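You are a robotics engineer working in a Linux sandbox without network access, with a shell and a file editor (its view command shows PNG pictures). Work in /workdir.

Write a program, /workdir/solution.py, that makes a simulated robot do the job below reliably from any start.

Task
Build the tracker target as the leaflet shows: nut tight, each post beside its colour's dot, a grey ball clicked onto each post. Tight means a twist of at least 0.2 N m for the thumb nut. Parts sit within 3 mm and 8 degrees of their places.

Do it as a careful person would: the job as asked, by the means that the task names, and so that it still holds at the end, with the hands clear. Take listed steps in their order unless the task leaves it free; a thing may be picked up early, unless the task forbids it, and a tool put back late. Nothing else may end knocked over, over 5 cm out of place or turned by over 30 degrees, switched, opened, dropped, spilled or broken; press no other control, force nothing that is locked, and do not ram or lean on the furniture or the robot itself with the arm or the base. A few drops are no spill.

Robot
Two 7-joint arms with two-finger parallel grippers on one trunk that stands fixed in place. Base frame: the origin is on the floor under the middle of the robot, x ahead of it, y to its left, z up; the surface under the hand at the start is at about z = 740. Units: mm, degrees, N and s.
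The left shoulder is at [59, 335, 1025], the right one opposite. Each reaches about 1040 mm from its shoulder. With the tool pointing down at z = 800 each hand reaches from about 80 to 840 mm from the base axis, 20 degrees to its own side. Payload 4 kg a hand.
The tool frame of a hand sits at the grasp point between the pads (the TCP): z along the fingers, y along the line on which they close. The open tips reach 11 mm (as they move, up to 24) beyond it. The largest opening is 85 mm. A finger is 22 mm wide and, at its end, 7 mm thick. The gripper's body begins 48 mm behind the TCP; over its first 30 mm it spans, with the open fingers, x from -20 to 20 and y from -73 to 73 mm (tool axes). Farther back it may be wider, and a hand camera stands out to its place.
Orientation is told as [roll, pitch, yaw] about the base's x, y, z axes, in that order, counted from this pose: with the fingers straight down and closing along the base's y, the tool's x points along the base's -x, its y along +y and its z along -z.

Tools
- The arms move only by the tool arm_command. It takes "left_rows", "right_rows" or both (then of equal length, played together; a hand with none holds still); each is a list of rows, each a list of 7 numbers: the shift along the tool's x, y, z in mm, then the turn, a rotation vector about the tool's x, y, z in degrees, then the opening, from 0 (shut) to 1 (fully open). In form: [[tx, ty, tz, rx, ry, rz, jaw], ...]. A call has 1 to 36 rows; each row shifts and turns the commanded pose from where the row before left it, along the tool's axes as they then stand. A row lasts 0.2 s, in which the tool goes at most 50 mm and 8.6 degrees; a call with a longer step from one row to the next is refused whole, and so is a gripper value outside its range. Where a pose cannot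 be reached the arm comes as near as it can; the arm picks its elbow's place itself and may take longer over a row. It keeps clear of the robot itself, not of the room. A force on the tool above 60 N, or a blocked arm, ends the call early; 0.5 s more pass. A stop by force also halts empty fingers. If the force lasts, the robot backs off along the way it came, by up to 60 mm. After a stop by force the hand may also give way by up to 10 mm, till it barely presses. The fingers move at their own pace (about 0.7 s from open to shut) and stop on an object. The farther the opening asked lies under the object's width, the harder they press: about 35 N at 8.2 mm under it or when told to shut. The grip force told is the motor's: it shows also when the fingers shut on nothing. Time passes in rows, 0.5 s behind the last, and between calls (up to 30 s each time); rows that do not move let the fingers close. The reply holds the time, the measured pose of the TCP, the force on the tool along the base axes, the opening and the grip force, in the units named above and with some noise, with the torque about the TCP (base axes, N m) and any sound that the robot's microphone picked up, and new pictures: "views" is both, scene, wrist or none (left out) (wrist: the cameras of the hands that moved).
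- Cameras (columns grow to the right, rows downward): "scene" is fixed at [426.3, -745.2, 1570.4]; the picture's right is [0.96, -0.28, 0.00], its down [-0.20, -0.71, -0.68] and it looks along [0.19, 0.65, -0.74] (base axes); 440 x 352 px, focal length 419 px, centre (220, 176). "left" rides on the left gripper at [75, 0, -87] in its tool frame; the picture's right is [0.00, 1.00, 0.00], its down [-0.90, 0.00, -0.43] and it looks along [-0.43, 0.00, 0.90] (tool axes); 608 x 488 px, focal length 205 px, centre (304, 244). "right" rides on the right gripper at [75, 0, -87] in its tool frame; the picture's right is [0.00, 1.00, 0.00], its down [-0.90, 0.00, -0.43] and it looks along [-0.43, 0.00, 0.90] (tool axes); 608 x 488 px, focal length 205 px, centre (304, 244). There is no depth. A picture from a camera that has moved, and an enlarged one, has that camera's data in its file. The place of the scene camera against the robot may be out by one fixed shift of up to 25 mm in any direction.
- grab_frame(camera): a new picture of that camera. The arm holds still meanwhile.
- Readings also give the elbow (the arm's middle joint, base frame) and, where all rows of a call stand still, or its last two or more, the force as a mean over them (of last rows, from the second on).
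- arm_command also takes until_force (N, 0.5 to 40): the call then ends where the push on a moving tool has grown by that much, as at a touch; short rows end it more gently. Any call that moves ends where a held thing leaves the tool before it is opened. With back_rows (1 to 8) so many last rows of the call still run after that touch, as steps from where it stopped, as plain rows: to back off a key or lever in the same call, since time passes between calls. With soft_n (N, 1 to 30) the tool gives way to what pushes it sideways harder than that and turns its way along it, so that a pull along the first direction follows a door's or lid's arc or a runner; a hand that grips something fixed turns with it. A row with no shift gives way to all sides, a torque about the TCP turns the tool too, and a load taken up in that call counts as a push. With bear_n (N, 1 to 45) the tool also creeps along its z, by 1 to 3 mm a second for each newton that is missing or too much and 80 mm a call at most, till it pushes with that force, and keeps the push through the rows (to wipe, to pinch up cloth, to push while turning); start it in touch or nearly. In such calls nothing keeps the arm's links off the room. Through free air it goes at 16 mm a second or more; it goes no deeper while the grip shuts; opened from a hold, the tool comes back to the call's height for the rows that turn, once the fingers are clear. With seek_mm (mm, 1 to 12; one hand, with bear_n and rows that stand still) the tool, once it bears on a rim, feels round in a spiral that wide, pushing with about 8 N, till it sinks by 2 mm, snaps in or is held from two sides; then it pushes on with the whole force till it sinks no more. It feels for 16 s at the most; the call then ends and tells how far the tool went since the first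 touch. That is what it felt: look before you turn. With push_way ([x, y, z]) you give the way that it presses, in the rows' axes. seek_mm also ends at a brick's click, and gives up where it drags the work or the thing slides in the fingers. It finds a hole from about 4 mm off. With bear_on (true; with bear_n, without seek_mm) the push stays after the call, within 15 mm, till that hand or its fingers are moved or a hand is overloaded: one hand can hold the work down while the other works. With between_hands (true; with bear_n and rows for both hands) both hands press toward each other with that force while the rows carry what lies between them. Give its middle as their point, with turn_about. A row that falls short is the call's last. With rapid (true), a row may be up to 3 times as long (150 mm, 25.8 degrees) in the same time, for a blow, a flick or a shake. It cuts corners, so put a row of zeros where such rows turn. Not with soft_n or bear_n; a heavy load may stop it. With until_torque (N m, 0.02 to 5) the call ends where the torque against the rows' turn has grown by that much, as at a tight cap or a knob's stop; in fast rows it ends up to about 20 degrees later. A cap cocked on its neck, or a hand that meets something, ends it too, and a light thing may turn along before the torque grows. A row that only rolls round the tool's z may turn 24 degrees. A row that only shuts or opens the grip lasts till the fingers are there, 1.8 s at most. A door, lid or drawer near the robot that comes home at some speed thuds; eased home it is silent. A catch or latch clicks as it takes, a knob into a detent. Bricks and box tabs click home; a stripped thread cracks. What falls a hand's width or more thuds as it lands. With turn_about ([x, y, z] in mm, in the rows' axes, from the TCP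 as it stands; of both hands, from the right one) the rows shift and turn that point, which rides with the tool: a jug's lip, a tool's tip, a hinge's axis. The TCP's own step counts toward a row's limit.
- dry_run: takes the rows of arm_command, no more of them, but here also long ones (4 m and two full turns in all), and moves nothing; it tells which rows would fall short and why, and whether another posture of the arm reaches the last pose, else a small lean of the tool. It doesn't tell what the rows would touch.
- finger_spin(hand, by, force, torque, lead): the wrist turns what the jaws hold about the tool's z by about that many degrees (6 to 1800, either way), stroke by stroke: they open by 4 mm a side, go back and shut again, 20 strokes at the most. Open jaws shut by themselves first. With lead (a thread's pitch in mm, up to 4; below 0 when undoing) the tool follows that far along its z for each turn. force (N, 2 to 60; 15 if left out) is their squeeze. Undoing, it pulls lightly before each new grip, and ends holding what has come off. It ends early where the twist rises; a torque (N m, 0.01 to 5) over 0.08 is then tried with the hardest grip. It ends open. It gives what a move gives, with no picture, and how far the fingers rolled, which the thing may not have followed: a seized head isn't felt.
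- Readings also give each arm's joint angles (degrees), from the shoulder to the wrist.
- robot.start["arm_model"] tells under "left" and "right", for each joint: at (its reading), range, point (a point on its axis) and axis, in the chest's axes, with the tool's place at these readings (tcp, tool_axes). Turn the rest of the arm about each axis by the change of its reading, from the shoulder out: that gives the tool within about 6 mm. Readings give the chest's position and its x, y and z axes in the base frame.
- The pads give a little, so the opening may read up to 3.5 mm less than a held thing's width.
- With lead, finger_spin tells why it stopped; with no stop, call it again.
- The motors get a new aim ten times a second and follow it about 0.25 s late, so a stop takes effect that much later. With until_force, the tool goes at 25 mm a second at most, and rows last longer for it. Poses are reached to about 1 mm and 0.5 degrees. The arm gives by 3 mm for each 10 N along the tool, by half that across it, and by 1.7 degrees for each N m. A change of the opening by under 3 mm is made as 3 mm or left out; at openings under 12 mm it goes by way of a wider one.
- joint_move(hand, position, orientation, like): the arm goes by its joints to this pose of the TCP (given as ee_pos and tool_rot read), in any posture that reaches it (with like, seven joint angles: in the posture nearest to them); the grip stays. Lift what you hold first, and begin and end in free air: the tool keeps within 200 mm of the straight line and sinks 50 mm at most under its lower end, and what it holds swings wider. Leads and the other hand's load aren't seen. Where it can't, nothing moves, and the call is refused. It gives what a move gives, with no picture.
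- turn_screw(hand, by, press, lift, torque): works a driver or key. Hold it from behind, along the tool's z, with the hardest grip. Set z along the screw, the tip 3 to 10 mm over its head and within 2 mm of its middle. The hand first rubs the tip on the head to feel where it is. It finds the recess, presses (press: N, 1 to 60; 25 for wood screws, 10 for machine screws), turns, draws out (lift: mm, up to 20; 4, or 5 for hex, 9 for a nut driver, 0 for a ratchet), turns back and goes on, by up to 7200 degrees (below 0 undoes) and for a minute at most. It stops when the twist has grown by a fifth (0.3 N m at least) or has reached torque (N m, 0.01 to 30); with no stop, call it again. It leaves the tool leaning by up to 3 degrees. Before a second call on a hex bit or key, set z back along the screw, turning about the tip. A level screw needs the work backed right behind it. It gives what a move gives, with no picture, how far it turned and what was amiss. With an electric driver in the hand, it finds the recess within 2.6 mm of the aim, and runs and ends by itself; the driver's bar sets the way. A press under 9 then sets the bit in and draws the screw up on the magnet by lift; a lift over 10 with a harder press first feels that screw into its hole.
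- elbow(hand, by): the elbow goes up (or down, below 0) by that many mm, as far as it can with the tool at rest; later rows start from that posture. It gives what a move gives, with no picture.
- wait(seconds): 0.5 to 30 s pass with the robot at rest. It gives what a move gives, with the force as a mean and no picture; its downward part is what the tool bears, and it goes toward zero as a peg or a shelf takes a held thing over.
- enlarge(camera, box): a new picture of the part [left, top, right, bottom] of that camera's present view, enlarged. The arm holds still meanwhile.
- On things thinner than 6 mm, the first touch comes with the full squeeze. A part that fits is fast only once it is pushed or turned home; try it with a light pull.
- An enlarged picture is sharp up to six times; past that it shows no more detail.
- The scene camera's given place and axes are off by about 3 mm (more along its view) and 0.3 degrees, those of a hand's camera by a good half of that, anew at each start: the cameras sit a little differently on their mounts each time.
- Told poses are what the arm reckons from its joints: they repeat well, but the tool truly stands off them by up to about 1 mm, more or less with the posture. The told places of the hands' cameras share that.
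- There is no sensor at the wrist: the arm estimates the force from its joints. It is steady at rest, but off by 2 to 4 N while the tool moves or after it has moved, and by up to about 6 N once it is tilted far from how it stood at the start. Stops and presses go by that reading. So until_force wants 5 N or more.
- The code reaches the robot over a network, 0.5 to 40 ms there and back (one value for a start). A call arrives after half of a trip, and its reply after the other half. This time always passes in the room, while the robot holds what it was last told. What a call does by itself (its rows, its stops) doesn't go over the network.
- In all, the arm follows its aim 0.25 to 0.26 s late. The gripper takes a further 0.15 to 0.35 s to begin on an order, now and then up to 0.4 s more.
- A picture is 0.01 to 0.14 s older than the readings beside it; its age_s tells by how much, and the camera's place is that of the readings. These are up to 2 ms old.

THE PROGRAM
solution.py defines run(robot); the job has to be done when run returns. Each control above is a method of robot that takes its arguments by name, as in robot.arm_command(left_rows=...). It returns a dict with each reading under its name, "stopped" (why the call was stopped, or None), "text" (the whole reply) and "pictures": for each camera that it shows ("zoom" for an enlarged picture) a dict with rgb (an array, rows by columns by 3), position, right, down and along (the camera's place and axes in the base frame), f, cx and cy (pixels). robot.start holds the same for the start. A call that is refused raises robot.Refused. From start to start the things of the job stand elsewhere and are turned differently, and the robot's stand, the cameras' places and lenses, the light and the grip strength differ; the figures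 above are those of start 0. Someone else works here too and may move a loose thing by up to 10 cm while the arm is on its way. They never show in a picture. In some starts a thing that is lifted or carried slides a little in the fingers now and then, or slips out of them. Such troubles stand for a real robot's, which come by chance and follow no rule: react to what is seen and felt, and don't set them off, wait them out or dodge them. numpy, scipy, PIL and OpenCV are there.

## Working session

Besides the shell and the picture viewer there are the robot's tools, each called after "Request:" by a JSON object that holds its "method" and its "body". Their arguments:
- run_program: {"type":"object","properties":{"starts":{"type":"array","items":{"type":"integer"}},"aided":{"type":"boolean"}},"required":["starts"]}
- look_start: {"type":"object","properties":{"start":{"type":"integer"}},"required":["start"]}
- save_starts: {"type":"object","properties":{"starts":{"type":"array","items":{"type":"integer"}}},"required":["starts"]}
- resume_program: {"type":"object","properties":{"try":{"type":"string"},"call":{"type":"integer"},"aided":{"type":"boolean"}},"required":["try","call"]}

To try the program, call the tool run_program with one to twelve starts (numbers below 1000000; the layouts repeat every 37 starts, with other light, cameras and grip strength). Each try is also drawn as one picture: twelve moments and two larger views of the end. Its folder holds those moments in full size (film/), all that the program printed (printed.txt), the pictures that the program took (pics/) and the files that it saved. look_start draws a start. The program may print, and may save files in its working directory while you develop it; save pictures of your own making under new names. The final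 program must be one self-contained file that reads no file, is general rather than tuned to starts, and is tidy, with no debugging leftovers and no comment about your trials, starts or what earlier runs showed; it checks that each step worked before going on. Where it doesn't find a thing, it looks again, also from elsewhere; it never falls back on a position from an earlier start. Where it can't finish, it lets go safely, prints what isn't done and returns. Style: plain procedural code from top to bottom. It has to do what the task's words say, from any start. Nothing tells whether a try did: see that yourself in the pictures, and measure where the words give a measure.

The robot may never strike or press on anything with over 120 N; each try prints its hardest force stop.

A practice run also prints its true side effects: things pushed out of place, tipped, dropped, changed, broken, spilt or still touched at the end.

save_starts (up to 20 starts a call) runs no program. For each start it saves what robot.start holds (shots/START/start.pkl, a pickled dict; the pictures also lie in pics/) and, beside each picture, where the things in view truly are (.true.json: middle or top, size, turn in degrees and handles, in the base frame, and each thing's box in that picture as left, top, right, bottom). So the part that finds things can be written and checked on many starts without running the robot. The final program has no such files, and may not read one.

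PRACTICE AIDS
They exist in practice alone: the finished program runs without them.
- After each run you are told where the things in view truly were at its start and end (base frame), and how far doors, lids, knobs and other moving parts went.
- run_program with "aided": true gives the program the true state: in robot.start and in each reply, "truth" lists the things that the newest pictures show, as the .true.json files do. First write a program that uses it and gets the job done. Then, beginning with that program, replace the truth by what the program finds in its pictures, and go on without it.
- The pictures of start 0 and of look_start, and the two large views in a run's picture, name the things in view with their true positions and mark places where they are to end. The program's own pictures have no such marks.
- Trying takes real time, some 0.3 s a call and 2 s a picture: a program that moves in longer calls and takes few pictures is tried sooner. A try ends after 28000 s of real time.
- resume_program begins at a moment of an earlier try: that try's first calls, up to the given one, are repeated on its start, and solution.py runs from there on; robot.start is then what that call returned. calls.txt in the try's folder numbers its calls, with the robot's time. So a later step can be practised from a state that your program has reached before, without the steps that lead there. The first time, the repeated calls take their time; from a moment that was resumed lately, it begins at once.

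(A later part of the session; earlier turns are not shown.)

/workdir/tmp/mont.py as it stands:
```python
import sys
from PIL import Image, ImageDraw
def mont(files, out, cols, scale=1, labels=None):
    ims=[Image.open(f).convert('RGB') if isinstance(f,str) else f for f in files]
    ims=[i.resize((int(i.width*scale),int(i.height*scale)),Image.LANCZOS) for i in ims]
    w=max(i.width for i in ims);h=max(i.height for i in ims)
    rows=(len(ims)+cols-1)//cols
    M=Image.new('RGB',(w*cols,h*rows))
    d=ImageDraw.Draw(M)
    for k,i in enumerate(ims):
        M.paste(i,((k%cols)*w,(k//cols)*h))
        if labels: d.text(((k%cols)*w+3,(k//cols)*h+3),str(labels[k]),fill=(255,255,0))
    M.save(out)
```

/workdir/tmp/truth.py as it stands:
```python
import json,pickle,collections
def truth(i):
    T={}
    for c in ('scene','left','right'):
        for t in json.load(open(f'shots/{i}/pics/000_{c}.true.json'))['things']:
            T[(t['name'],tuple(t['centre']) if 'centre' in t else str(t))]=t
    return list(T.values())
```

```bash
cd /workdir; cat src/f_find.py src/g_plan.py
```

```text
# ---------------------------------------------------------------- the table and what is on it

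MAP_CORNER, MAP_SIZE = np.array([200, -800]), np.array([1000, 1600])     # height maps, 1 mm to a cell


def map_cells(points):
    index = np.clip(np.rint(np.asarray(points)[..., :2] - MAP_CORNER).astype(int), 0, MAP_SIZE - 1)
    return index[..., 0], index[..., 1]


def height_map(pieces):
    """How high above the table these convex pieces reach."""
    heights = np.zeros(MAP_SIZE, np.uint8)
    for points in sorted(pieces, key=lambda points: points[:, 2].max()):
        hull = cv2.convexHull(np.column_stack(map_cells(points)[::-1]).astype(np.int32))
        cv2.fillConvexPoly(heights, hull, int(np.clip(round(points[:, 2].max() - TABLE), 0, 255)))
    return heights


def disc(radius):
    return cv2.getStructuringElement(cv2.MORPH_ELLIPSE, (2 * radius + 1, 2 * radius + 1))


def pieces_of(shapes, pose):
    return [placed(shape.points, pose) for shape in shapes if not shape.flat]


def middle_of(kind, pose):
    return placed([0, 0, kind.middle], pose)


def blobs(view, colour, least, most):
    """The outlines, in pixels, of the patches of a colour whose area in mm2 lies between the two."""
    mask = cv2.morphologyEx((shade(view.rgb, colour) > 0.5).astype(np.uint8), cv2.MORPH_CLOSE, disc(1))
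    for contour in cv2.findContours(mask * (1 - view.hidden), cv2.RETR_LIST, cv2.CHAIN_APPROX_NONE)[0]:
        if len(contour) > 7 and cv2.contourArea(contour, oriented=True) < 0:
            hull = cv2.convexHull(contour)[:, 0].astype(float)
            if least < area(np.array([on_level(view, pixel, TABLE + 12)[:2] for pixel in hull])) < most:
                yield hull


def area(polygon):
    return cv2.contourArea(polygon.astype(np.float32))


def centre_of(polygon):
    moments = cv2.moments(polygon.astype(np.float32))
    return np.array([moments["m10"], moments["m01"]]) / moments["m00"]


def showing(views, point):
    return [view for view in views if is_shown(view, project(view, point), -15 * scale_at(view, point))]


def best_fit(views, shapes, poses, moves, span):
    results = [fit(seen_by, shapes, pose, moves, span) for pose in poses if (seen_by := showing(views, pose[0]))]
    return max(results, key=lambda result: result.share, default=SimpleNamespace(share=0))


def find_base(views):
    """The base's pose, or None; its turn is taken from the one best picture, since the cameras never quite agree."""
    arrows = [on_level(view, centre_of(hull), TABLE + BASE_TOP) for view in views for hull in blobs(view, "orange", 200, 400)]
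    guesses = [(arrow - turn(yaw * UP) @ ARROW.mean(0), turn(yaw * UP)) for arrow in arrows for yaw in range(0, 360, 20)]
    result = best_fit(views, BASE, guesses, on_floor(5, 10), 8)
    log('base', result.share)
    if result.share < 0.5:
        return None
    singly = [fit([view], BASE, result.pose, on_floor(3, 5), 4) for view in views]
    return result.pose[0], max(singly, key=lambda single: single.hits).pose[1]


def bare_table(views, points):
    """Which points lie in front of bare table in some picture, so that nothing can be there."""
    bare = np.zeros(len(points), bool)
    for view in views:
        pixels = project(view, points)
        shown = is_shown(view, pixels, 1)
        bare[shown] |= shade(view.rgb[pixels[shown, 1].astype(int), pixels[shown, 0].astype(int)], "table")
    return bare


def map_scenery(views):
    """Maps what is too large to be a part: rack, tray and base, and other things as high as they might be."""
    coarse = 4
    grid = np.stack(np.mgrid[:MAP_SIZE[0]:coarse, :MAP_SIZE[1]:coarse], -1) + MAP_CORNER + coarse / 2
    grid = np.insert(grid, 2, TABLE + 6, 2)
    bare = bare_table(views, grid.reshape(-1, 3)).reshape(grid.shape[:2]).astype(np.uint8)
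    bare = cv2.morphologyEx(bare, cv2.MORPH_OPEN, disc(1))
    top = max(cv2.findContours(bare, cv2.RETR_EXTERNAL, cv2.CHAIN_APPROX_SIMPLE)[0], key=cv2.contourArea)
    table = cv2.fillConvexPoly(np.zeros_like(bare), cv2.convexHull(top), 1)
    count, labels = cv2.connectedComponents(cv2.morphologyEx(table * (1 - bare), cv2.MORPH_OPEN, disc(6)))
    floors, other = [placed(lathe((60, 0), (60, BASE_TOP)), cell.base)], np.zeros_like(bare)
    for label in range(1, count):
        points = grid[labels == label]
        plate = fit_plate(views, points)
        if plate is not None:
            floors.append(plate)
        elif length(points.mean(0) - cell.base[0]) > 40:
            other |= cv2.dilate((labels == label).astype(np.uint8), disc(2))
    standing = other > 0
    for z in range(10, 260, 10):
        other[standing] = z
        standing[standing] = ~bare_table(views, grid[standing] + z * UP)
    fine = np.ones((coarse, coarse), np.uint8)
    cell.table = np.kron(table * (other == 0), fine)
    cell.floor = np.maximum(height_map(floors), np.kron(cv2.morphologyEx(other, cv2.MORPH_CLOSE, disc(4)), fine))


def fit_plate(views, points):
    """The corners of the rack or the tray, if one of them covers these points."""
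    centre, sides, angle = cv2.minAreaRect(points[:, :2].astype(np.float32))
    if abs(np.sort(sides) - PLATE).max() > 30:
        return None
    pose = np.array([*centre, TABLE]), turn((angle + 90 * (sides[0] > sides[1])) * UP)
    shades = [view.rgb[row, column].sum() for view in views for pixels in [project(view, points)]
              for column, row in pixels[is_shown(view, pixels)].astype(int)]
    top = RACK_TOP if np.median(shades) > 2.6 else TRAY_TOP
    corners = block(*np.outer(PLATE, [-0.5, 0.5]), (0, top))
    return placed(corners, fit(views, [solid(corners, "any")], pose, on_floor(8, 5), 12).pose)


def floor_under(view, pixel, above, sunk=0):
    """Where a pixel's ray passes `above` the foot of a thing that stands there, `sunk` into the rack if on that."""
    for floor in (BASE_TOP, RACK_TOP, TRAY_TOP, 0):
        point = on_level(view, pixel, TABLE + floor + above - sunk * (floor == RACK_TOP))
        if cell.floor[map_cells(point)] == floor and cell.table[map_cells(point)]:
            yield point


def stances(kind, view, hull):
    """The poses in which a round part could stand or lie to make this patch in the picture."""
    pixel = centre_of(hull)
    seen_at = kind.height if kind.family == "spacer" else kind.middle
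    sunk = RACK_TOP - RACK_HOLES if kind.family == "post" else 0
    for point in floor_under(view, pixel, seen_at, sunk):
        yield point - seen_at * UP, np.eye(3)
    flat = np.array([on_level(view, corner, TABLE + kind.width / 2)[:2] for corner in hull], np.float32)
    _, sides, angle = cv2.minAreaRect(flat)
    lengthwise = angle + 90 * (sides[1] > sides[0])
    for point in floor_under(view, pixel, kind.width / 2):
        for direction in np.arange(0, 360, 180 if kind.family == "post" else 45) + lengthwise:
            yield lying(kind, point, direction)


def lying(kind, middle, direction):
    axes = turn(direction * UP) @ turn([0, kind.lean, 0])
    return middle - kind.middle * axes[:, 2], axes


def is_upright(pose):
    return pose[1][2, 2] > 0.95


def fit_part(views, kind, pose, span):
    turns = kind.family == "frame" or not is_upright(pose)
    result = fit(views, kind.shapes, pose, on_floor(span, 4 * span * turns), span, middle_of(kind, pose))
    return SimpleNamespace(kind=kind, **vars(result))


def find_round(views, kinds):
    """Sightings of parts of these kinds, which are all of one colour."""
    sightings = []
    least, most = min(kind.width for kind in kinds) ** 2 / 3, max(kind.width * kind.height for kind in kinds) * 2.5
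    for view in views:
        for hull in blobs(view, kinds[0].colour, least, most):
            if any(seen.share > 0.6 and cv2.pointPolygonTest(hull.astype(np.float32), project(
                    view, middle_of(seen.kind, seen.pose)).tolist(), False) > 0 for seen in sightings):
                continue
            results = []
            for kind in kinds:
                face = next(shape.points for shape in kind.shapes if shape.colour == kind.colour)
                for pose in stances(kind, view, hull):
                    if area(hull) > 0.5 * area(outline(view, placed(face, pose))[1]):
                        results.append(fit_part(showing(views, middle_of(kind, pose)) or [view], kind, pose, 5))
            sightings += sorted(results, key=merit)[-1:]
    return sightings


def merit(sighting):
    return sighting.share + 0.05 * is_upright(sighting.pose)


def find_frames(views, kinds):
    """Sightings of the star and the bar, by their red and green dots."""
    dots = {colour: [point for view in views for hull in blobs(view, colour, 15, 110)
                     for point in floor_under(view, centre_of(hull), DOT_HEIGHT)] for colour in ("red", "green")}
    sightings = []
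    for kind in kinds:
        between = kind.dots["green"] - kind.dots["red"]
        for red in dots["red"]:
            for green in dots["green"]:
                axes = turn((bearing(green - red) - bearing(between)) * UP)
                pose = red - axes @ kind.dots["red"], axes
                if length(placed(kind.dots["green"], pose) - green) < 7 and not any(
                        seen.share > 0.6 and length(seen.pose[0] - pose[0]) < 8 for seen in sightings):
                    sightings.append(fit_part(views, kind, pose, 4))
    return sightings


def sight_parts(views, kinds):
    """All parts of these kinds that the pictures show, the clearest first."""
    sightings = []
    for colour in dict.fromkeys(kind.colour for kind in kinds):
        alike = list({kind.name: kind for kind in kinds if kind.colour == colour}.values())
        sightings += (find_frames if alike[0].family == "frame" else find_round)(views, alike)
    distinct = []
    for seen in sorted(sightings, key=merit, reverse=True):
        taken = height_map([piece for other in distinct for piece in pieces_of(other.kind.shapes, other.pose)])
        if seen.share > 0.3 and not taken[map_cells(middle_of(seen.kind, seen.pose))]:
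            distinct.append(seen)
    return distinct


# ---------------------------------------------------------------- planning

PLAY = 6.0          # the gap between each open pad and the part
HOVER = 55.0        # how far above a grip the hand stops to look
EASY = 4.0          # the cost up to which a move is taken without looking for a better one


def obstacles(without=None):
    pieces = pieces_of(BASE, cell.base)
    for part in cell.parts:
        if part is not without and part.pose is not None:
            pieces += pieces_of(part.kind.shapes, part.pose)
    return np.maximum(cell.floor, height_map(pieces))


def room_without(part):
    """The obstacles' heights, widened by three margins, each with what it costs to come that near."""
    heights = obstacles(part)
    return [(cv2.dilate(heights, disc(margin)), cost) for margin, cost in ((2, np.inf), (5, 1.5), (10, 0.4))]


@cache
def hand_points(width):
    """Points all over the hand, opened for a part of that width."""
    opening = min(width + 2 * PLAY, FULL_OPENING)
    tip = finger_tip(opening)
    points = [shape.points[::3] for shape in pad_shapes(opening) if shape.colour]
    for xs, ys, zs in gripper_boxes(opening):
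        if zs[1] > -25:
            points.append(block(xs, ys, (zs[0], min(zs[1], tip - 5)), 5))
        else:
            points.append(block(*[np.add(sorted(sides), (-3, 3)) for sides in (xs, ys, zs)], 10))
    return np.vstack(points) + (finger_tip(width) - tip) * UP


def pose_cost(hand, tool, width, room, rise):
    """What it costs to hold a part at this pose of the tool, coming straight down from `rise` above."""
    cost = max(strain(hand, tool), strain(hand, raised(tool, rise)))
    if cost < np.inf:
        points = placed(hand_points(width), tool)
        where = map_cells(points)
        cost += next((price for heights, price in room if (points[:, 2] < TABLE + 1 + heights[where]).any()), 0)
    return cost


def gripping(kind, pose, heading, tilt):
    """The tool's pose for taking a part that stands or lies at `pose`."""
    axes = tool_axes(heading, tilt)
    above_corner = (kind.bite if is_upright(pose) else min(kind.bite, kind.width / 2 - 1.5)) - 5
    sine = abs(np.sin(np.radians(tilt)))
    inward = np.clip(above_corner / (sine + 0.3), 0, 6)
    behind_tips = 5 + (above_corner - inward * sine) / np.cos(np.radians(tilt))
    in_pads = [(inward - 6) * (1 if tilt >= 0 else -1), 0, finger_tip(kind.width) - behind_tips]
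    return placed([0, 0, kind.grip], pose) - axes @ in_pads, axes


def spun(pose, angle):
    return pose[0], turn(angle * UP) @ pose[1]


def best_move(kind, start, goal, room, rise, plumb=False):
    """The cheapest way to take a part from `start` to `goal` in one grip; with `plumb` the tool must point down."""
    best = SimpleNamespace(cost=np.inf)
    if is_upright(start):
        headings, tilts = range(-180, 180, 15), (0, 2, 4) if plumb else range(-10, 51, 5)
    else:
        skews = (0, 15, -15, 30, -30) if kind is BALL and not is_upright(goal) else [0]
        headings, tilts = bearing(start[1][:, 1]) + np.add.outer((90, -90), skews).ravel(), range(-60, 61, 5)
    spins = range(0, 360, 15) if kind.family != "frame" and is_upright(goal) else [0]
    for hand in SIDE:
        for tilt in tilts:
            takes = [(pose_cost(hand, tool, kind.width, room, HOVER), heading, tool)
                     for heading in headings for tool in [gripping(kind, start, heading, tilt)]]
            if kind.family != "frame" and is_upright(start):
                takes = [min(takes, key=lambda take: take[0])]
            for take_cost, heading, tool in takes:
                grip = compose(inverse(start), tool)
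                lean = heading_and_tilt(goal[1] @ grip[1])[1]
                cost = take_cost + (tilt / 60) ** 4 + ((lean / 3) ** 2 if plumb else ((lean - 6) / 30) ** 2)
                for spin in spins if cost < best.cost else []:
                    seat = spun(goal, spin)
                    total = cost + pose_cost(hand, compose(seat, grip), kind.width, room, rise)
                    if total < best.cost:
                        best = SimpleNamespace(cost=total, hand=hand, heading=heading, tilt=tilt, goal=seat)
    return best


def free_spots(part):
    """A few roomy places on the table within easy reach."""
    blocked = (obstacles(part) > 0) | (cell.table == 0)
    roomy = cv2.distanceTransform((~blocked).astype(np.uint8), cv2.DIST_L2, 5)
    need = 25 + max(length(point[:2]) for shape in part.kind.shapes for point in shape.points[::5])
    spots = []
    for near in ((480, 0), (560, 170), (560, -170), (480, 300), (480, -300)):
        grid = np.stack(np.mgrid[-90:91:10, -90:91:10, :1], -1).reshape(-1, 3) + [*near, TABLE]
        space = roomy[map_cells(grid)]
        choice = np.argmax(np.minimum(space, need + 25) - 0.1 * np.hypot(*(grid[:, :2] - near).T))
        if space[choice] > need:
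            spots.append(grid[choice].astype(float))
    return spots


def stopovers(part, upright):
    """Poses in which the part could stand, or lie, on a free spot to be gripped anew."""
    kind = part.kind
    yaws = [0] if upright and kind.family != "frame" else range(0, 360, 30)
    return [(spot, turn(yaw * UP)) if upright else lying(kind, spot + kind.width / 2 * UP, yaw)
            for spot in free_spots(part) for yaw in yaws]


def cheapest(moves):
    return min(moves, key=lambda move: move.cost, default=SimpleNamespace(cost=np.inf))


def plan_move(part, step):
    """The next move for a part: to its seat, or to a free spot first if no single grip serves well.

    A ball or the nut that lies on its side is first stood up on the table.
    """
    kind, room = part.kind, room_without(part)
    to_seat = is_upright(part.pose) or kind not in (BALL, NUT)
    goals = [seat_of(step)] if to_seat else stopovers(part, True)

    def onward(start):
        return cheapest(best_move(kind, start, goal, room, step.depth + 15, to_seat and kind is NUT) for goal in goals)

    best = onward(part.pose)
    best.final = to_seat
    for between in stopovers(part, is_upright(part.pose)) if best.cost > EASY else []:
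        first = best_move(kind, part.pose, between, room, HOVER)
        first.cost, first.final = first.cost + 2, False
        if first.cost < best.cost:
            first.cost += onward(between).cost
            best = cheapest([best, first])
    best.part = part
    return best


def choose_move(step):
    """Plans for one loose part of the step's kind after the other, till one is easy to get at."""
    found = [part for part in cell.parts if part.kind is step.kind and not part.built and part.pose]
    if not found:
        raise Trouble(f"no {step.kind.name} is to be seen")
    moves = []
    for part in sorted(found, key=lambda part: not is_upright(part.pose)):
        moves.append(plan_move(part, step))
        if moves[-1].cost < EASY:
            break
    if cheapest(moves).cost == np.inf:
        raise Trouble(f"neither hand can get at the {step.kind.name}")
    return cheapest(moves)


def within_reach(hand, pose):
    """The pose, drawn in level toward the shoulder if the arm would be stretched out."""
    arm = cell.arms[hand]
    wrist = pose[0] - arm.hand * pose[1][:, 2] - arm.shoulder
    most = np.sqrt(max((arm.upper + arm.fore - 8) ** 2 - wrist[2] ** 2, 0))
    return pose[0] - max(0, length(wrist[:2]) - most) * along(bearing(wrist)), pose[1]


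def travel(hand, goal):
    """Swings the hand and its load to a pose, no higher than it takes to clear what lies between."""
    arm = cell.arms[hand]
    if cell.floor is None:
        play(hand, [goal], 40)
        return
    ends = []
    for pose in (arm.aim, goal):
        wrist, direction = pose[0] - arm.hand * pose[1][:, 2] - arm.shoulder, arm_bearing(hand, pose)
        heading, tilt = heading_and_tilt(pose[1])
        ends.append([length(wrist[:2]), wrist[2], direction, wrap(heading - direction), tilt])
    count = int(3 + length(goal[0] - arm.aim[0]) / 18 + abs(np.diff(ends, axis=0)[0, 2:]).max() / 6)
    path = []
    for radius, z, direction, roll, tilt in np.linspace(*ends, count):
        axes = tool_axes(direction + roll, tilt)
        path.append((arm.shoulder + radius * along(direction) + z * UP + arm.hand * axes[:, 2], axes))
    path[0], path[-1] = arm.aim, goal
    points = np.vstack([hand_points(FULL_OPENING if arm.opening > 60 else 20)]
                       + (pieces_of(arm.load.kind.shapes, arm.hold) if arm.load else []))
    heights = np.maximum(cv2.dilate(obstacles(), disc(18)), 42) + TABLE + 16
    needed = np.array([pose[0][2] + max(0, (heights[map_cells(moved)] - moved[:, 2]).max())
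                       for pose in path for moved in [placed(points, pose)]])
    apart = np.maximum(abs(np.subtract.outer(np.arange(count), np.arange(count))) - 1, 0)
    levels = (needed - 12 * apart).max(1)
    path = [within_reach(hand, raised(pose, level - pose[0][2])) for pose, level in zip(path, levels)]
    stopped = play(hand, path + [goal])["stopped"]
    check_load(hand)
    if stopped:
        raise Trouble(f"the {hand} arm was stopped on its way ({stopped})")
    if not is_at(hand, goal):
        swing_to(hand, within_reach(hand, raised(goal, max(0, tool_pose(hand)[0][2] - goal[0][2]))))
        play(hand, [goal])
        check_load(hand)
    if not is_at(hand, goal):
        raise Trouble(f"the {hand} arm fell short of its pose")


def check_load(hand):
    arm = cell.arms[hand]
    if arm.load and cell.reading[hand + "_width"] < arm.load.kind.width - 6:
        name, arm.load = arm.load.kind.name, None
        raise Trouble(f"the {name} is no longer between the fingers")


def rest_pose(hand):
    return np.array([330.0, SIDE[hand] * 480, 980]), tool_axes(0, 0)


def park(hand):
    if not is_at(hand, rest_pose(hand)):
        travel(hand, rest_pose(hand))
```

```bash
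cd /workdir; cat src/h_look.py src/i_work.py; cat tmp/cfg.py tmp/mk.sh tmp/devlog.py tmp/ed.py tmp/lg.sh
```

```text
# ---------------------------------------------------------------- looking

WIDE_BOX, FINGER_BOX = (144, 40, 464, 297), (194, 220, 414, 396)
CLEAR_SIGHT = 0.52


def scan_table(shift):
    """Pictures of the whole table from a grid of places, moved by `shift`; each hand takes its own side."""
    views = []
    for hand, side in SIDE.items():
        park(other_hand(hand))
        arm, fingers = cell.arms[hand], []
        arm.opening = FULL_OPENING
        rows = [(430, 0), (530, 16), (610, 32)]
        for column, y in enumerate((480, 240, 0)[:3 if side < 0 else 2]):
            for x, tilt in rows[::-1] if column % 2 else rows:
                travel(hand, (np.array([x, side * y, 975.0]) + shift, tool_axes(0, tilt)))
                views.append(snap(hand, WIDE_BOX))
                if not arm.lens.any() and tilt == 16:
                    fingers.append(snap(hand, FINGER_BOX))
        if fingers:
            calibrate(hand, fingers)
            for view in views:
                view.eye = view.eye + view.tool[1] @ arm.lens * (view.hand == hand)
    return views


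def other_hand(hand):
    return "left" if hand == "right" else "right"


def blank_out_built(view):
    blank_out(view, BASE[1:], cell.base)
    for part in cell.parts:
        if part.built:
            blank_out(view, part.kind.shapes, part.pose)


def move_target(before, after):
    """Notes that the base, with all that is built on it, has gone from one pose to another."""
    change = compose(after, inverse(before))
    log('target', placed(cell.base[0], change) - cell.base[0], turn_of(change[1]))
    cell.base = compose(change, cell.base)
    for part in cell.parts:
        if part.built:
            part.pose = compose(change, part.pose)


def survey():
    """Finds the base, the scenery and all loose parts anew."""
    cell.surveys += 1
    views = scan_table(np.array([(0, 0, 0), (25, 70, 15), (-15, -70, 30)][(cell.surveys - 1) % 3]))
    base = find_base(views)
    cell.base = cell.base or base
    if cell.base is None:
        raise Trouble("the base is not to be seen")
    if base and (length(base[0] - cell.base[0]) > 3 or length(turn_of(base[1] @ cell.base[1].T)) > 4):
        move_target(cell.base, base)
    map_scenery(views)
    for view in views:
        blank_out_built(view)
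    loose = [part for part in cell.parts if not part.built]
    sightings = [seen for seen in sight_parts(views, [part.kind for part in loose]) if seen.share > CLEAR_SIGHT]
    for part in loose:
        seen = next((seen for seen in sightings if seen.kind is part.kind), None)
        sightings = [other for other in sightings if other is not seen]
        part.pose = seen and seen.pose
    log('survey', [(p.kind.name, p.pose and np.round(p.pose[0]).tolist(), p.pose and is_upright(p.pose)) for p in loose])
    follow_target("right")
    cell.stale = False


def look_around(hand):
    """Makes sure that bare table doesn't show where a loose part should be."""
    view = snap(hand, (64, 30, 544, 415))
    for part in cell.parts:
        if part.pose and not part.built:
            middles = np.array([piece.mean(0) for piece in pieces_of(part.kind.shapes, part.pose)])
            if bare_table([view], middles).mean() > 0.6 and fit_part([view], part.kind, part.pose, 3).share < 0.3:
                raise Trouble(f"the {part.kind.name} has left its place")


def look_closely(hand, part):
    """Measures a loose part's pose from the hand above it."""
    kind = part.kind
    view = snap_around(hand, np.vstack(pieces_of(kind.shapes, part.pose)), 22)
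    blank_out_built(view)
    sightings = [fit_part([view], kind, part.pose, 4)]
    if kind.family != "frame":
        sightings += [seen for seen in sight_parts([view], [kind])
                      if length(middle_of(kind, seen.pose) - middle_of(kind, part.pose)) < 20]
    seen = max(sightings, key=merit)
    log('close', view.id, kind.name, seen.pose[0], seen.pose[0] - part.pose[0], is_upright(seen.pose), np.array([s.share for s in sightings]))
    DBG(view, kind.shapes, seen.pose)
    if seen.share < 0.4:
        raise Trouble(f"the {kind.name} is not where it was seen")
    part.pose = fit_part([view], kind, seen.pose, 1.5).pose


def load_pose(hand):
    return compose(tool_pose(hand), cell.arms[hand].hold)


def look_at_load(hand):
    """Measures how the part sits between the pads, which hide and dent its sides; it may have slid."""
    arm = cell.arms[hand]
    kind = arm.load.kind
    view = in_tool(snap_around(hand, np.vstack(pieces_of(kind.shapes, load_pose(hand))), 12))
    blank_out(view, pad_shapes(view.opening)[::2], (np.zeros(3), np.eye(3)))
    shapes = [shape if shape.flat else solid(shape.points, "any") for shape in kind.shapes]
    grip = placed([0, 0, kind.grip], arm.hold)
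    shifts, turns = np.diag([1.2, 0.7, 1.2]), np.array([[0, 1.5, 0], 1.5 * arm.hold[1][:, 2] * (kind.family == "frame")])
    near, far = (fit([view], shapes, arm.hold, freedom(shifts * size, turns * size), 3 * size, grip) for size in (1, 3))
    result = far if far.share > near.share + 0.15 else near
    log('load', view.id, kind.name, near.share, far.share, *[x for r in (near, far) for x in ('|', tool_pose(hand)[1] @ (placed([0, 0, kind.grip], r.pose) - grip), turn_of(r.pose[1] @ arm.hold[1].T)[1])])
    DBG(view, shapes, result.pose)
    if result.share < 0.3:
        raise Trouble(f"the {kind.name} doesn't sit in the fingers as it should")
    arm.hold = result.pose


def measure(hand, shapes, pose, moves, pivot, span=4):
    """Fits a piece of the target in a new picture, leaving out what is built above it."""
    view = snap_around(hand, np.vstack(pieces_of(shapes, pose)), 12)
    for part in cell.parts:
        if part.built and part.pose[0][2] > pose[0][2] + 1:
            blank_out(view, part.kind.shapes, part.pose)
    result = fit([view], shapes, pose, moves, span, pivot)
    log('measure', view.id, result.share, result.hits, result.pose[0] - pose[0], turn_of(result.pose[1] @ pose[1].T))
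    DBG(view, shapes, result.pose)
    return result


def look_at_seat(hand, step):
    """The step's seat as it is seen from where the hand is now."""
    seat = seat_of(step)
    if step.onto is None:
        shapes, pose, moves = BASE, cell.base, on_floor(2, 0.2)
    else:
        shapes, pose, moves = step.onto.kind.shapes, step.onto.part.pose, on_floor(2, 1.5 * (step.kind is NUT))
    if step.kind.family == "post":
        first = 1 + 3 * int(np.argmin([length(socket - step.seat) for _, socket in step.onto.kind.seats]))
        shapes = shapes[first:first + 3] + [mark(ring(3.2, SOCKET_HEIGHT - 1.7, step.seat), "dark")]
    if step.kind is BALL:
        moves = freedom(2 * np.eye(3)[:2], np.eye(3)[:2])
    result = measure(hand, shapes, pose, moves, seat[0])
    if result.share < 0.3:
        raise Trouble(f"the seat for the {step.kind.name} is not to be seen")
    return placed(step.seat, result.pose), seat[1]


def go_to_view(hand, place, aside):
    travel(hand, (np.array([place[0] - 70, place[1] + aside, 965]), tool_axes(0, 12)))


def find_on_seat(hand, kind, seat):
    """The pose of a part on this seat, or None; looks from where the hand is, then from other sides."""
    for aside in (None, 30, -30, 70, -70):
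        if aside:
            go_to_view(hand, seat[0], aside)
        result = measure(hand, kind.shapes, seat, on_floor(2, 1.5 * (kind.family == "frame")), seat[0])
        if result.share > 0.33 and length(result.pose[0] - seat[0]) < 4:
            return result.pose
    return None


def follow_target(hand):
    """Once the star is on, measures by it whether the base has turned or slid a little."""
    for star in [part for part in cell.parts if part.kind is STAR and part.built]:
        go_to_view(hand, cell.base[0], 0)
        result = measure(hand, STAR.shapes, star.pose, on_floor(3, 5), star.pose[0], 8)
        if result.share > 0.4:
            move_target(star.pose, result.pose)
# ---------------------------------------------------------------- the work

# For each family: the force to lower it with, and the height above its seat under which it has gone on.
FEEL = {"spacer": (12, 5), "frame": (14, 5), "nut": (7, 8), "post": (7, 6), "ball": (7, 3.5)}
AIMS = ((0, 0), (0, 0), (1.3, 0), (-1.3, 0), (0, 1.2), (0, -1.2))       # ahead and aside of the seat as it is seen
TIGHT, NUT_SQUEEZE = 0.2, 32.0     # the twist in N m that the nut must bear, and the squeeze in N to turn it with


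def list_steps():
    """The leaflet's steps in order. Each names a kind of part, what it goes onto, its seat there and how deep."""
    def step(name, kind, onto, seat, depth):
        return SimpleNamespace(name=name, kind=kind, onto=onto, seat=np.array(seat, float), depth=depth, part=None)

    stack, z = {}, BASE_TOP
    for kind in (SHORT_SPACER, STAR, LONG_SPACER, BAR):
        stack[kind.name] = step(f"{kind.name} on the stem", kind, None, z * UP, STEM_TOP - z)
        z += kind.height
    nut = step("thumb nut tight", NUT, stack[BAR.name], BAR.height * UP, STEM_TOP - z)
    posts = [step(f"{colour} post on the {frame.name}", POSTS[colour], stack[frame.name], socket - 10 * UP, 10)
             for frame in (STAR, BAR) for colour, socket in frame.seats]
    balls = [step(f"ball on the {post.name}", BALL, post, (post.kind.height - 6) * UP, 6) for post in posts]
    return [*stack.values(), nut, *posts, *balls]


def seat_of(step):
    return compose(step.onto.part.pose if step.onto else cell.base, (step.seat, np.eye(3)))


def pick_up(move):
    """Takes the part as planned; gives False, with nothing touched, if a close look calls for a new plan."""
    hand, part, kind = move.hand, move.part, move.part.kind
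    arm, planned = cell.arms[hand], part.pose
    park(other_hand(hand))
    arm.opening = kind.width + 2 * PLAY
    travel(hand, raised(gripping(kind, planned, move.heading, move.tilt), HOVER))
    look_around(hand)
    look_closely(hand, part)
    turned = turn_of(part.pose[1] @ planned[1].T)
    tool = gripping(kind, part.pose, move.heading + turned[2], move.tilt)
    if length(part.pose[0] - planned[0]) > 8 or length(turned) > 12 or np.isinf(
            pose_cost(hand, tool, kind.width, room_without(part), HOVER)):
        return False
    play(hand, [raised(tool, 30)], rest=2)
    settle(hand, raised(tool, 30))
    if play(hand, [tool], 5, until_force=8)["stopped"]:
        play(hand, [raised(tool, HOVER)])
        raise Trouble(f"the fingers met something on their way to the {kind.name}")
    width = set_opening(hand, 0)
    if not -5 < width - kind.width < 2:
        let_go(hand, kind)
        raise Trouble(f"the fingers closed to {width} mm instead of on the {kind.name}")
    arm.load, arm.hold, arm.origin, part.pose = part, compose(inverse(tool_pose(hand)), part.pose), part.pose, None
    arm.hold[0][1] -= placed([0, 0, kind.grip], arm.hold)[1]
    play(hand, [raised(tool, 14)], 4, rest=0)
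    play(hand, [raised(tool, HOVER)], 12)
    check_load(hand)
    look_at_load(hand)
    return True


def holding_at(hand, pose):
    """The tool's pose that puts its load at `pose`."""
    return compose(pose, inverse(cell.arms[hand].hold))


def let_go(hand, kind):
    arm = cell.arms[hand]
    arm.load = None
    set_opening(hand, kind.width + 2 * PLAY)
    play(hand, [raised(arm.aim, 20)], 7, rest=0)
    play(hand, [within_reach(hand, raised(arm.aim, HOVER - 20))], 12)


def set_down(hand, pose):
    part = cell.arms[hand].load
    travel(hand, holding_at(hand, raised(pose, 25)))
    play(hand, [holding_at(hand, raised(pose, 14))], rest=2)
    settle(hand, holding_at(hand, raised(pose, 14)))
    feel_down(hand, 18, 5)
    check_load(hand)
    part.pose = pose
    let_go(hand, part.kind)


def hover_near(hand, step, seat):
    """Brings the load near its seat, held back where there is room so that the camera sees past it."""
    part = cell.arms[hand].load
    room = room_without(part)
    for back, up in ((18, 14), (9, 26), (0, 40), (0, 14)):
        place, axes = holding_at(hand, raised(seat, step.depth + up))
        tool = place - back * along(heading_and_tilt(axes)[0]), axes
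        if pose_cost(hand, tool, part.kind.width, room, 0) < np.inf:
            break
    travel(hand, tool)


def clicks_on(hand):
    """Pushes the ball home; tells whether it was heard to snap."""
    return any("snap" in feel_down(hand, 3, force)["text"] for force in (18, 26))


def bring_home(hand, step, spin):
    """Lowers the load onto its seat, and looks and aims anew till it goes on. Gives the seat as it was seen."""
    arm, kind = cell.arms[hand], step.kind
    force, slack = FEEL[kind.family]
    for ahead, aside in AIMS:
        hover_near(hand, step, spun(seat_of(step), spin))
        look_at_load(hand)
        seat = look_at_seat(hand, step)
        heading = heading_and_tilt(tool_pose(hand)[1])[0]
        tool = holding_at(hand, spun((seat[0] + ahead * along(heading) + aside * along(heading + 90), seat[1]), spin))
        if np.isinf(pose_cost(hand, raised(tool, 3), kind.width, [(obstacles(), np.inf)], 0)):
            raise Trouble(f"the {kind.name} has slid too far in the fingers")
        play(hand, [raised(tool, step.depth + 14)], 8, rest=0)
        play(hand, [raised(tool, step.depth + 3)], 4, rest=2)
        settle(hand, raised(tool, step.depth + 3))
        log('over', load_pose(hand)[0] - seat[0])
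        feel_down(hand, step.depth + 6, force, 2 if step.depth < 15 else 4)
        check_load(hand)
        log('down', load_pose(hand)[0] - seat[0])
        if load_pose(hand)[0][2] - seat[0][2] < slack and (kind is not BALL or clicks_on(hand)):
            return seat
        log('RETRY')
        play(hand, [raised(tool, step.depth + 14)], 5)
    raise Trouble(f"the {kind.name} doesn't go onto its seat")


def twist(hand, opening, by, **options):
    """Grips the nut anew with the wrist in the middle of its range, turns it slowly on, and opens."""
    place, axes = cell.arms[hand].aim = tool_pose(hand)
    back = wrap(heading_and_tilt(axes)[0] - arm_bearing(hand, (place, axes))) - by / 2
    play(hand, [(place, axes @ turn([0, 0, back * share])) for share in (0.5, 1)])
    set_opening(hand, opening)
    log('grip', cell.reading[hand + "_grasp_force"])
    stopped = play(hand, [(place, axes @ turn([0, 0, back + angle])) for angle in range(3, by + 1, 3)], **options)["stopped"]
    set_opening(hand, NUT.width + 2 * PLAY)
    log('twist', stopped)
    return stopped


def tighten(hand):
    """Spins the nut down its thread, turns it on till the pads slip, and tests twice that it bears the twist.

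    The squeeze is kept so low that the pads slip before the loose base turns along.
    """
    arm = cell.arms[hand]
    opening = cell.reading[hand + "_width"] - 8.2 * NUT_SQUEEZE / cell.reading[hand + "_grasp_force"]
    arm.load, arm.opening = None, NUT.width + 2 * PLAY
    for _ in range(15):
        if order("finger_spin", hand=hand, by=1500, force=15, torque=TIGHT, lead=0.75)["stopped"]:
            twist(hand, opening, 90)
            if all(twist(hand, opening, 45, until_torque=TIGHT) for _ in range(2)):
                return True
    return False


def put_on(move, step):
    hand, part = move.hand, move.part
    seat = bring_home(hand, step, turn_of(move.goal[1] @ seat_of(step)[1].T)[2])
    holds = part.kind is not NUT or tighten(hand)
    let_go(hand, part.kind)
    if not holds:
        raise Trouble("the nut doesn't come tight")
    pose = find_on_seat(hand, part.kind, seat)
    if pose is None:
        raise Trouble(f"the {part.kind.name} is not to be seen on its seat")
    part.pose, part.built, step.part = pose, True, part
    if part.kind is NUT:
        follow_target(hand)


def empty_hands():
    """Puts what a hand still holds back where it came from."""
    for hand, arm in cell.arms.items():
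        if arm.load:
            set_down(hand, arm.origin)


def do_step(step):
    """Works at one step, surveying the table anew after each trouble, till it is done or seems hopeless."""
    for _ in range(12):
        try:
            empty_hands()
            if cell.stale:
                survey()
            move = choose_move(step)
            log('PLAN', step.name, move.part.pose[0], move.hand, move.cost, move.heading, move.tilt, move.final, move.goal[0])
            if pick_up(move):
                if move.final:
                    put_on(move, step)
                else:
                    set_down(move.hand, move.goal)
        except Trouble as trouble:
            log('TROUBLE', trouble)
            print(f"{step.name}: {trouble}")
            cell.stale = True
        if step.part:
            return True
    return False


def inspect(steps):
    """Looks at each ball once more; one that is missing, and its post if that is missing too, is to be done again."""
    park("left")
    go_to_view("right", cell.base[0], 0)
    for ball in [step for step in steps if step.kind is BALL]:
        for step in (ball, ball.onto):
            if find_on_seat("right", step.kind, step.part.pose):
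                break
            print(f"{step.name}: it is no longer on its seat")
            step.part.built, step.part.pose, cell.stale = False, None, True
            step.part = None


def run(robot):
    cell.robot, cell.reading = robot, robot.start
    cell.arms = {hand: measure_arm(hand) for hand in SIDE}
    cell.parts = [SimpleNamespace(kind=kind, pose=None, built=False) for kind in STOCK]
    cell.base, cell.floor, cell.surveys, cell.stale = None, None, 0, True
    steps = list_steps()
    try:
        for hand in SIDE:
            swing_to(hand, rest_pose(hand))
        for _ in range(3):
            if all(step.part for step in steps) or not all(do_step(step) for step in steps if not step.part):
                break
            inspect(steps)
        empty_hands()
        for hand in SIDE:
            park(hand)
    except Trouble as trouble:
        print(trouble)
    undone = [step.name for step in steps if not step.part]
    print("Not done: " + "; ".join(undone) if undone else "The tracker target is built.")
LIMIT=17
#!/bin/bash
# usage: mk.sh runfile  -> dev build with logging
cd /workdir; cat src/[a-y]_*.py tmp/devlog.py "$@" > solution.py; python -m py_compile solution.py && wc -l solution.py

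import pickle, time
LOG = open('log.txt', 'w')
def log(*a): print(*[np.round(v,2).tolist() if isinstance(v,(np.ndarray,float,np.floating)) else v for v in a], file=LOG, flush=True)
VIEWS = []
_order = order
NCALL = [0]
TRUTH = {}
def order(name, **a):
    NCALL[0] += 1
    r = _order(name, **a)
    if r.get('truth'): TRUTH[NCALL[0]] = r['truth']; pickle.dump(TRUTH, open('truth.pkl', 'wb'))
    if name != 'enlarge':
        h = a.get('hand') or ('left' if 'left_rows' in a else 'right')
        c = cell.reading
        hd, tl = heading_and_tilt(tool_pose(h)[1])
        extra = {k: v for k, v in a.items() if 'rows' not in k and k not in ('hand', 'like', 'position', 'orientation')}
        note = [l for l in r['text'].split('\n') if not l.startswith(('time', 'left_', 'right_', 'chest', 'left joints allow', 'right joints allow'))]
        if r['stopped']: note = ['STOP:' + str(r['stopped'])] + [l for l in note if str(r['stopped']) not in l]
        if 'push_way' in extra: extra['push_way'] = 1
        log(' ', NCALL[0], name[:5], h[0], c['time'], c[h+'_ee_pos'], round(float(wrap(hd)),1), round(float(tl),1), 'F', c[h+'_force'], 'w', c[h+'_width'], c[h+'_grasp_force'], [int(j) for j in c[h+'_joint angles']], extra or '', note or '')
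    return r
_make_view = make_view
def make_view(hand, picture):
    v = _make_view(hand, picture)
    v.id = NCALL[0]
    VIEWS.append(dict(id=NCALL[0], hand=hand, pic={k: x for k, x in picture.items() if k != 'rgb'}, reading={k: x for k, x in cell.reading.items() if k not in ('pictures', 'text', 'arm_model')}, lens=cell.arms[hand].lens.copy()))
    pickle.dump(VIEWS, open('views.pkl', 'wb'))
    return v

FITS = []
def DBG(view, shapes, pose):
    FITS.append(dict(id=view.id, shapes=shapes, pose=pose, eye=view.eye, axes=view.axes, hidden=np.packbits(view.hidden)))
    pickle.dump(FITS, open('fits.pkl', 'wb'))
def sub(f,a,b):
    f='/workdir/src/'+f; s=open(f).read(); assert s.count(a)==1,(f,a,s.count(a)); open(f,'w').write(s.replace(a,b))
def cut(f,a,b,new):
    f='/workdir/src/'+f; s=open(f).read(); i=s.index(a); j=s.index(b,i) if b else len(s); open(f,'w').write(s[:i]+new+s[j:])
#!/bin/bash
# compact log: notes and stops only
awk '/^ +[0-9]+ /{ if ($0 ~ /STOP|reach|sound|Sound|click|thud|heard|\[.[a-z]/) print; next} {print}' /workdir/runs/$1/log.txt | sed -e 's/\[-\?[0-9]*, -\?[0-9]*, -\?[0-9]*, -\?[0-9]*, -\?[0-9]*, -\?[0-9]*, -\?[0-9]*\]//' -e 's/np.float64//g' -e 's/stopped in row \([0-9]*\) ([a-z]* hand): the force on the tool changed by as much as was asked; the commanded pose now lies on the row.s line, as far along as the tool got/touch/' -e "s/{'until_force': \([0-9]*\)}/u\1/" -e 's/, / /g' -e 's/\.0\b//g' | grep -v '^survey' | cut -c1-${2:-200}
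```

```bash
cd /workdir; cat tmp/t_hold3.py; cat tmp/off.py; cat tmp/t_plan.py; ls runs | tail -30; df -h /workdir | tail -1
```

```text
exec(open('/workdir/tmp/t_hold2.py').read().replace("__main__","x"))
def moved(pose,pivot,shift,spin): return pivot+shift+turn(spin)@(pose[0]-pivot), turn(spin)@pose[1]
def est(v,kind,hold,down):
    sh=shapes_of(kind,'own' if kind.family=='post' else 'any'); grip=placed([0,0,kind.grip],hold)
    moves=freedom([[.7,0,0],[0,.7,0],[0,0,.7],1.5*down],[[0,1.5,0],1.5*hold[1][:,2]*(kind.family=='frame')])
    near=fit([v],sh,hold,moves,3,grip); best=near
    for s in (0,4,8):
        for t in (0,-8,8):
            if s or t:
                r=fit([v],sh,moved(hold,grip,s*down,[0,t,0]),moves,3,grip+s*down)
                if r.hits>best.hits: best=r
    return best if best.hits>1.2*near.hits+2 else near
seen={}
D=[]
for c in C:
    if c['n']==1 and c['up']:
        seen[c['kind']]=seen.get(c['kind'],0)+1
        if seen[c['kind']]<=9: D.append(c)
for dz,dt in ((0,0),(2,0),(4,0),(7,0),(0,6),(3,-10)):
    R={}
    for c in D:
        kind=KINDS[c['kind']]; v=prep(c); hold=c['hold']; up=hold[1][:,2]; ahead=np.cross(up,[0,1.,0]); ahead*=np.sign(ahead[0])
        grip=placed([0,0,kind.grip],hold)
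        r=est(v,kind,moved(hold,grip,dz*up,[0,dt,0]),-up); f=r.pose[0]-hold[0]
        R.setdefault(kind.name,[]).append([f@ahead,f@up,turn_of(r.pose[1]@hold[1].T)[1],r.share])
    print(dz,dt)
    for k,a in R.items():
        a=np.array(a); print(f'  {k:13s}{len(a):3d}',' '.join(f'{n}={m:5.2f}(max {s:.1f})' for n,m,s in zip(('foot','up','tilt'),np.median(a,0),abs(a).max(0))),f'share min {a[:,3].min():.2f}')
import sys,glob,pickle,os; sys.path.insert(0,'/workdir/tmp')
from PIL import Image
from mont import mont
from truth import truth
for f in sorted(glob.glob('/workdir/src/[a-y]_*.py')): exec(compile(open(f).read(),f,'exec'),globals())
def log(*a): print(*[np.round(v,2).tolist() if isinstance(v,(np.ndarray,float,np.floating)) else v for v in a])
def load_views(run,ids=None,lens=None):
    V=pickle.load(open(f'/workdir/runs/{run}/views.pkl','rb'))
    F=sorted(glob.glob(f'/workdir/runs/{run}/pics/*_zoom.png'),key=lambda f:int(os.path.basename(f).split('_')[0]))
    cell.arms={h:SimpleNamespace(lens=np.zeros(3),gains=None,load=None,opening=85.) for h in SIDE}
    out=[]
    for d,f in zip(V,F):
        if ids is not None and d['id'] not in ids: continue
        cell.reading=d['reading']; cell.arms[d['hand']].lens=d['lens'] if lens is None else lens[d['hand']]
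        raw=np.array(Image.open(f).convert('RGB'))
        v=make_view(d['hand'],dict(d['pic'],rgb=raw)); v.id=d['id']; v.hand=d['hand']; v.raw=raw; v.file=f
        out.append(v)
    return out
def shown(v,gamma=.7): return (255*np.clip(v.rgb/2.6,0,1)**gamma).astype(np.uint8).copy()
def draw(im,v,pts,col=(255,0,255)):
    u=cv2.convexHull(np.clip(project(v,pts),-5000,5000).astype(np.float32)); cv2.polylines(im,[(u*16).astype(np.int32)],True,col,1,cv2.LINE_AA,4)
NAMES={'four-armed star':'star','two-armed bar':'bar','long post':'green post','medium post':'blue post','short post':'red post','marker ball':'ball'}
KINDS={k.name:k for k in STOCK}
def load_old(run):
    dd=pickle.load(open(f'/workdir/runs/{run}/data.pkl','rb'))
    cell.arms={h:SimpleNamespace(lens=np.zeros(3),gains=None,load=None,opening=85.) for h in SIDE}
    def mk(d):
        h=d['hand']; p=d['pic']; A=np.column_stack([p['right'],p['down'],p['along']])@LENS_AXES.T
        cell.reading={h+'_ee_pos':np.array(p['position'])-A@LENS,h+'_tool_rot':Rotation.from_matrix(A@READ_ZERO).as_euler('xyz',degrees=True),h+'_width':d['width']}
        v=make_view(h,p); v.hand=h; v.tag=d['tag']; return v
    for h in SIDE:
        r=calibrate(h,[mk(d) for d in dd['D'] if d['tag']=='fingers' and d['hand']==h]); log(run,h,cell.arms[h].lens,r.share)
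    return [mk(d) for d in dd['D']],dd['T']
def overlay(v,shapes,pose,span=1,crop=None,up=1):
    im=shown(v,.6)
    if up>1: im=cv2.resize(im,None,fx=up,fy=up,interpolation=cv2.INTER_CUBIC)
    P,N,G,C=find_edges(v,shapes,pose,span); G=np.where(C>.2,G,np.nan); U=project(v,P); f=lambda u:tuple(int(x) for x in ((u+.5)*up-.5)*16)
    for u,n,g in zip(U,N,G):
        cv2.circle(im,f(u),14,(255,0,255),-1,cv2.LINE_AA,4)
        if np.isfinite(g): cv2.circle(im,f(u+g*n),14,(255,255,0),-1,cv2.LINE_AA,4)
    im=Image.fromarray(im)
    if crop:
        a=np.vstack([project(v,placed(s.points,pose)) for s in shapes]); c=(a.min(0)+a.max(0))/2*up; r=np.ptp(a,axis=0).max()*up*.6
        im=im.crop([int(x) for x in (*(c-r),*(c+r))]).resize((crop,crop),Image.LANCZOS)
    return im
def residuals(views,shapes,pose,span=1):
    out=[]
    for s in shapes:
        if not s.colour: continue
        sh=[SimpleNamespace(**{**vars(o),'colour':o.colour if o is s else None}) for o in shapes]
        g=np.concatenate([np.where(e[3]>.2,e[2],np.nan)/scale_at(v,pose[0]) for v in views for e in [find_edges(v,sh,pose,span)]])
        out.append(f'{s.colour}:{np.nanmedian(g):.2f}({np.isfinite(g).sum()}/{len(g)})' if np.isfinite(g).any() else s.colour+':-')
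    return ' '.join(out)
from scipy.optimize import least_squares
def parfit(items,make,x0,spans=(4,2,1,.7)):
    """items: list of (view,pose); each gets its own xy+yaw. make(x)->shapes"""
    x0=np.array(x0,float); n=len(x0); x=x0.copy(); poses=[p for v,p in items]
    for span in spans:
        sh=make(x); obs=[]
        for k,(v,_) in enumerate(items):
            poses[k]=fit([v],sh,poses[k],on_floor(3,3),span).pose
            for i,s in enumerate(sh):
                if not s.colour: continue
                one=[SimpleNamespace(**{**vars(o),'colour':o.colour if o is s else None}) for o in sh]
                P,N,G,C=find_edges(v,one,poses[k],span); ok=C>.2
                if ok.any(): obs.append((k,i,N[ok],(project(v,P[ok])*N[ok]).sum(1)+G[ok]))
        def res(y):
            sh=make(y[:n]); q=y[n:].reshape(-1,3)
            ps=[(p[0]+[a[0],a[1],0],turn(a[2]*UP)@p[1]) for p,a in zip(poses,q)]
            return np.concatenate([((project(items[k][0],placed(sh[i].points,ps[k]))@N.T).max(0)-t)/1.0 for k,i,N,t in obs]+[(y[:n]-x0)*.05,y[n:]*.05])
        s=least_squares(res,np.r_[x,np.zeros(3*len(items))],loss='cauchy',f_scale=1.0,max_nfev=12); x=s.x[:n]
    return x,poses,np.median(abs(s.fun))
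def survey_views(run):
    V=load_views(run); lens={}
    for h in SIDE:
        cell.arms[h].lens=np.zeros(3); calibrate(h,[v for v in V if v.focal>500 and v.hand==h]); lens[h]=cell.arms[h].lens
    return load_views(run,lens=lens)
def show_fits(run,ids=None,out='/workdir/tmp/a.png',cols=4,scale=.65,raw=False):
    V={v.id:v for v in load_views(run,ids=ids)}; ims=[]; lab=[]
    F={f['id']:f for f in pickle.load(open(f'/workdir/runs/{run}/fits.pkl','rb'))}
    for i,v in V.items():
        if i in F and not raw:
            f=F[i]; v.eye,v.axes=f['eye'],f['axes']; v.hidden=np.unpackbits(f['hidden']).reshape(v.hidden.shape)
            im=overlay(v,f['shapes'],f['pose'],.8)
        else: im=Image.fromarray(shown(v,.6))
        ims.append(im); lab.append(i)
    mont(ims,out,cols,scale,lab)

def first_survey(run):
    D=pickle.load(open(f'/workdir/runs/{run}/views.pkl','rb'))[:17]; ids=[d['id'] for d in D]
    V=load_views(run,ids); lens={}
    for h in SIDE:
        cell.arms[h].lens=np.zeros(3); calibrate(h,[v for v in V if v.focal>500 and v.hand==h]); lens[h]=cell.arms[h].lens
    return [v for v in load_views(run,ids,lens=lens) if v.focal<500],lens
exec(open('/workdir/tmp/off.py').read())
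import time
FLIP=int(os.environ.get('FLIP',0))
def setup(k):
    s=pickle.load(open(f'shots/{k}/start.pkl','rb')); cell.reading=s; cell.arms={h:measure_arm(h) for h in SIDE}
    T=truth(k); m=np.mean([t['centre'] for t in T if t['name']=='medium post'],0)
    cell.base=(np.array([m[0]+15,m[1]-300,740]),np.eye(3)); b=cell.base
    cell.floor=height_map([placed(lathe((60,0),(60,16)),b),placed(block((-65,35),(220,380),(0,14)),b),placed(block((-65,35),(-380,-220),(0,8)),b)])
    cell.table=np.zeros_like(cell.floor); cell.table[100:800,250:1350]=1
    cell.parts=[]
    for t in T:
        K=KINDS[NAMES.get(t['name'],t['name'])]
        A=turn((t['yaw']+90)*UP) if K.family=='frame' else np.eye(3); p=np.array([*t['centre'][:2],t['foot_top_z'][0]],float)
        if t['tilt']>20:
            p,A=lying(K,np.array([*p[:2],740+K.width/2]),t['yaw']+FLIP)
        cell.parts.append(SimpleNamespace(kind=K,pose=(p,A),built=False))
    cell.parts.append(SimpleNamespace(kind=BALL,pose=(np.array([420,-250,740.]),np.eye(3)),built=False))
for k in map(int,sys.argv[1:]):
    setup(k); out=[]; t0=time.time()
    for step in list_steps():
        for i in range(4):
            try: m=choose_move(step); part=m.part
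            except Trouble as e: out.append('FAIL '+step.name); part=[p for p in cell.parts if p.kind is step.kind and not p.built][0]; break
            if m.cost>1.5 or not m.final: out.append(f"{step.kind.name[:2]}:{m.hand[0]}{m.tilt}/{m.cost:.1f}"+('' if m.final else '>'))
            if m.final: break
            part.pose=m.goal
        part.pose=seat_of(step); part.built=True; step.part=part
    print(k,cell.base[0][:2],' '.join(out),round(time.time()-t0))
010_start8
010_start9
011_start22
012_start22
012_start8
013_start8
014_start0
014_start16
014_start2
015_start0
016_start0
017_start0
018_start2
019_start2
020_start16
021_start16
022_start16
023_start2
024_start1
024_start10
024_start11
024_start16
024_start2
024_start3
024_start4
024_start5
024_start6
024_start7
024_start8
024_start9
/dev/vda        252G  3.2G   79G   4% /
```

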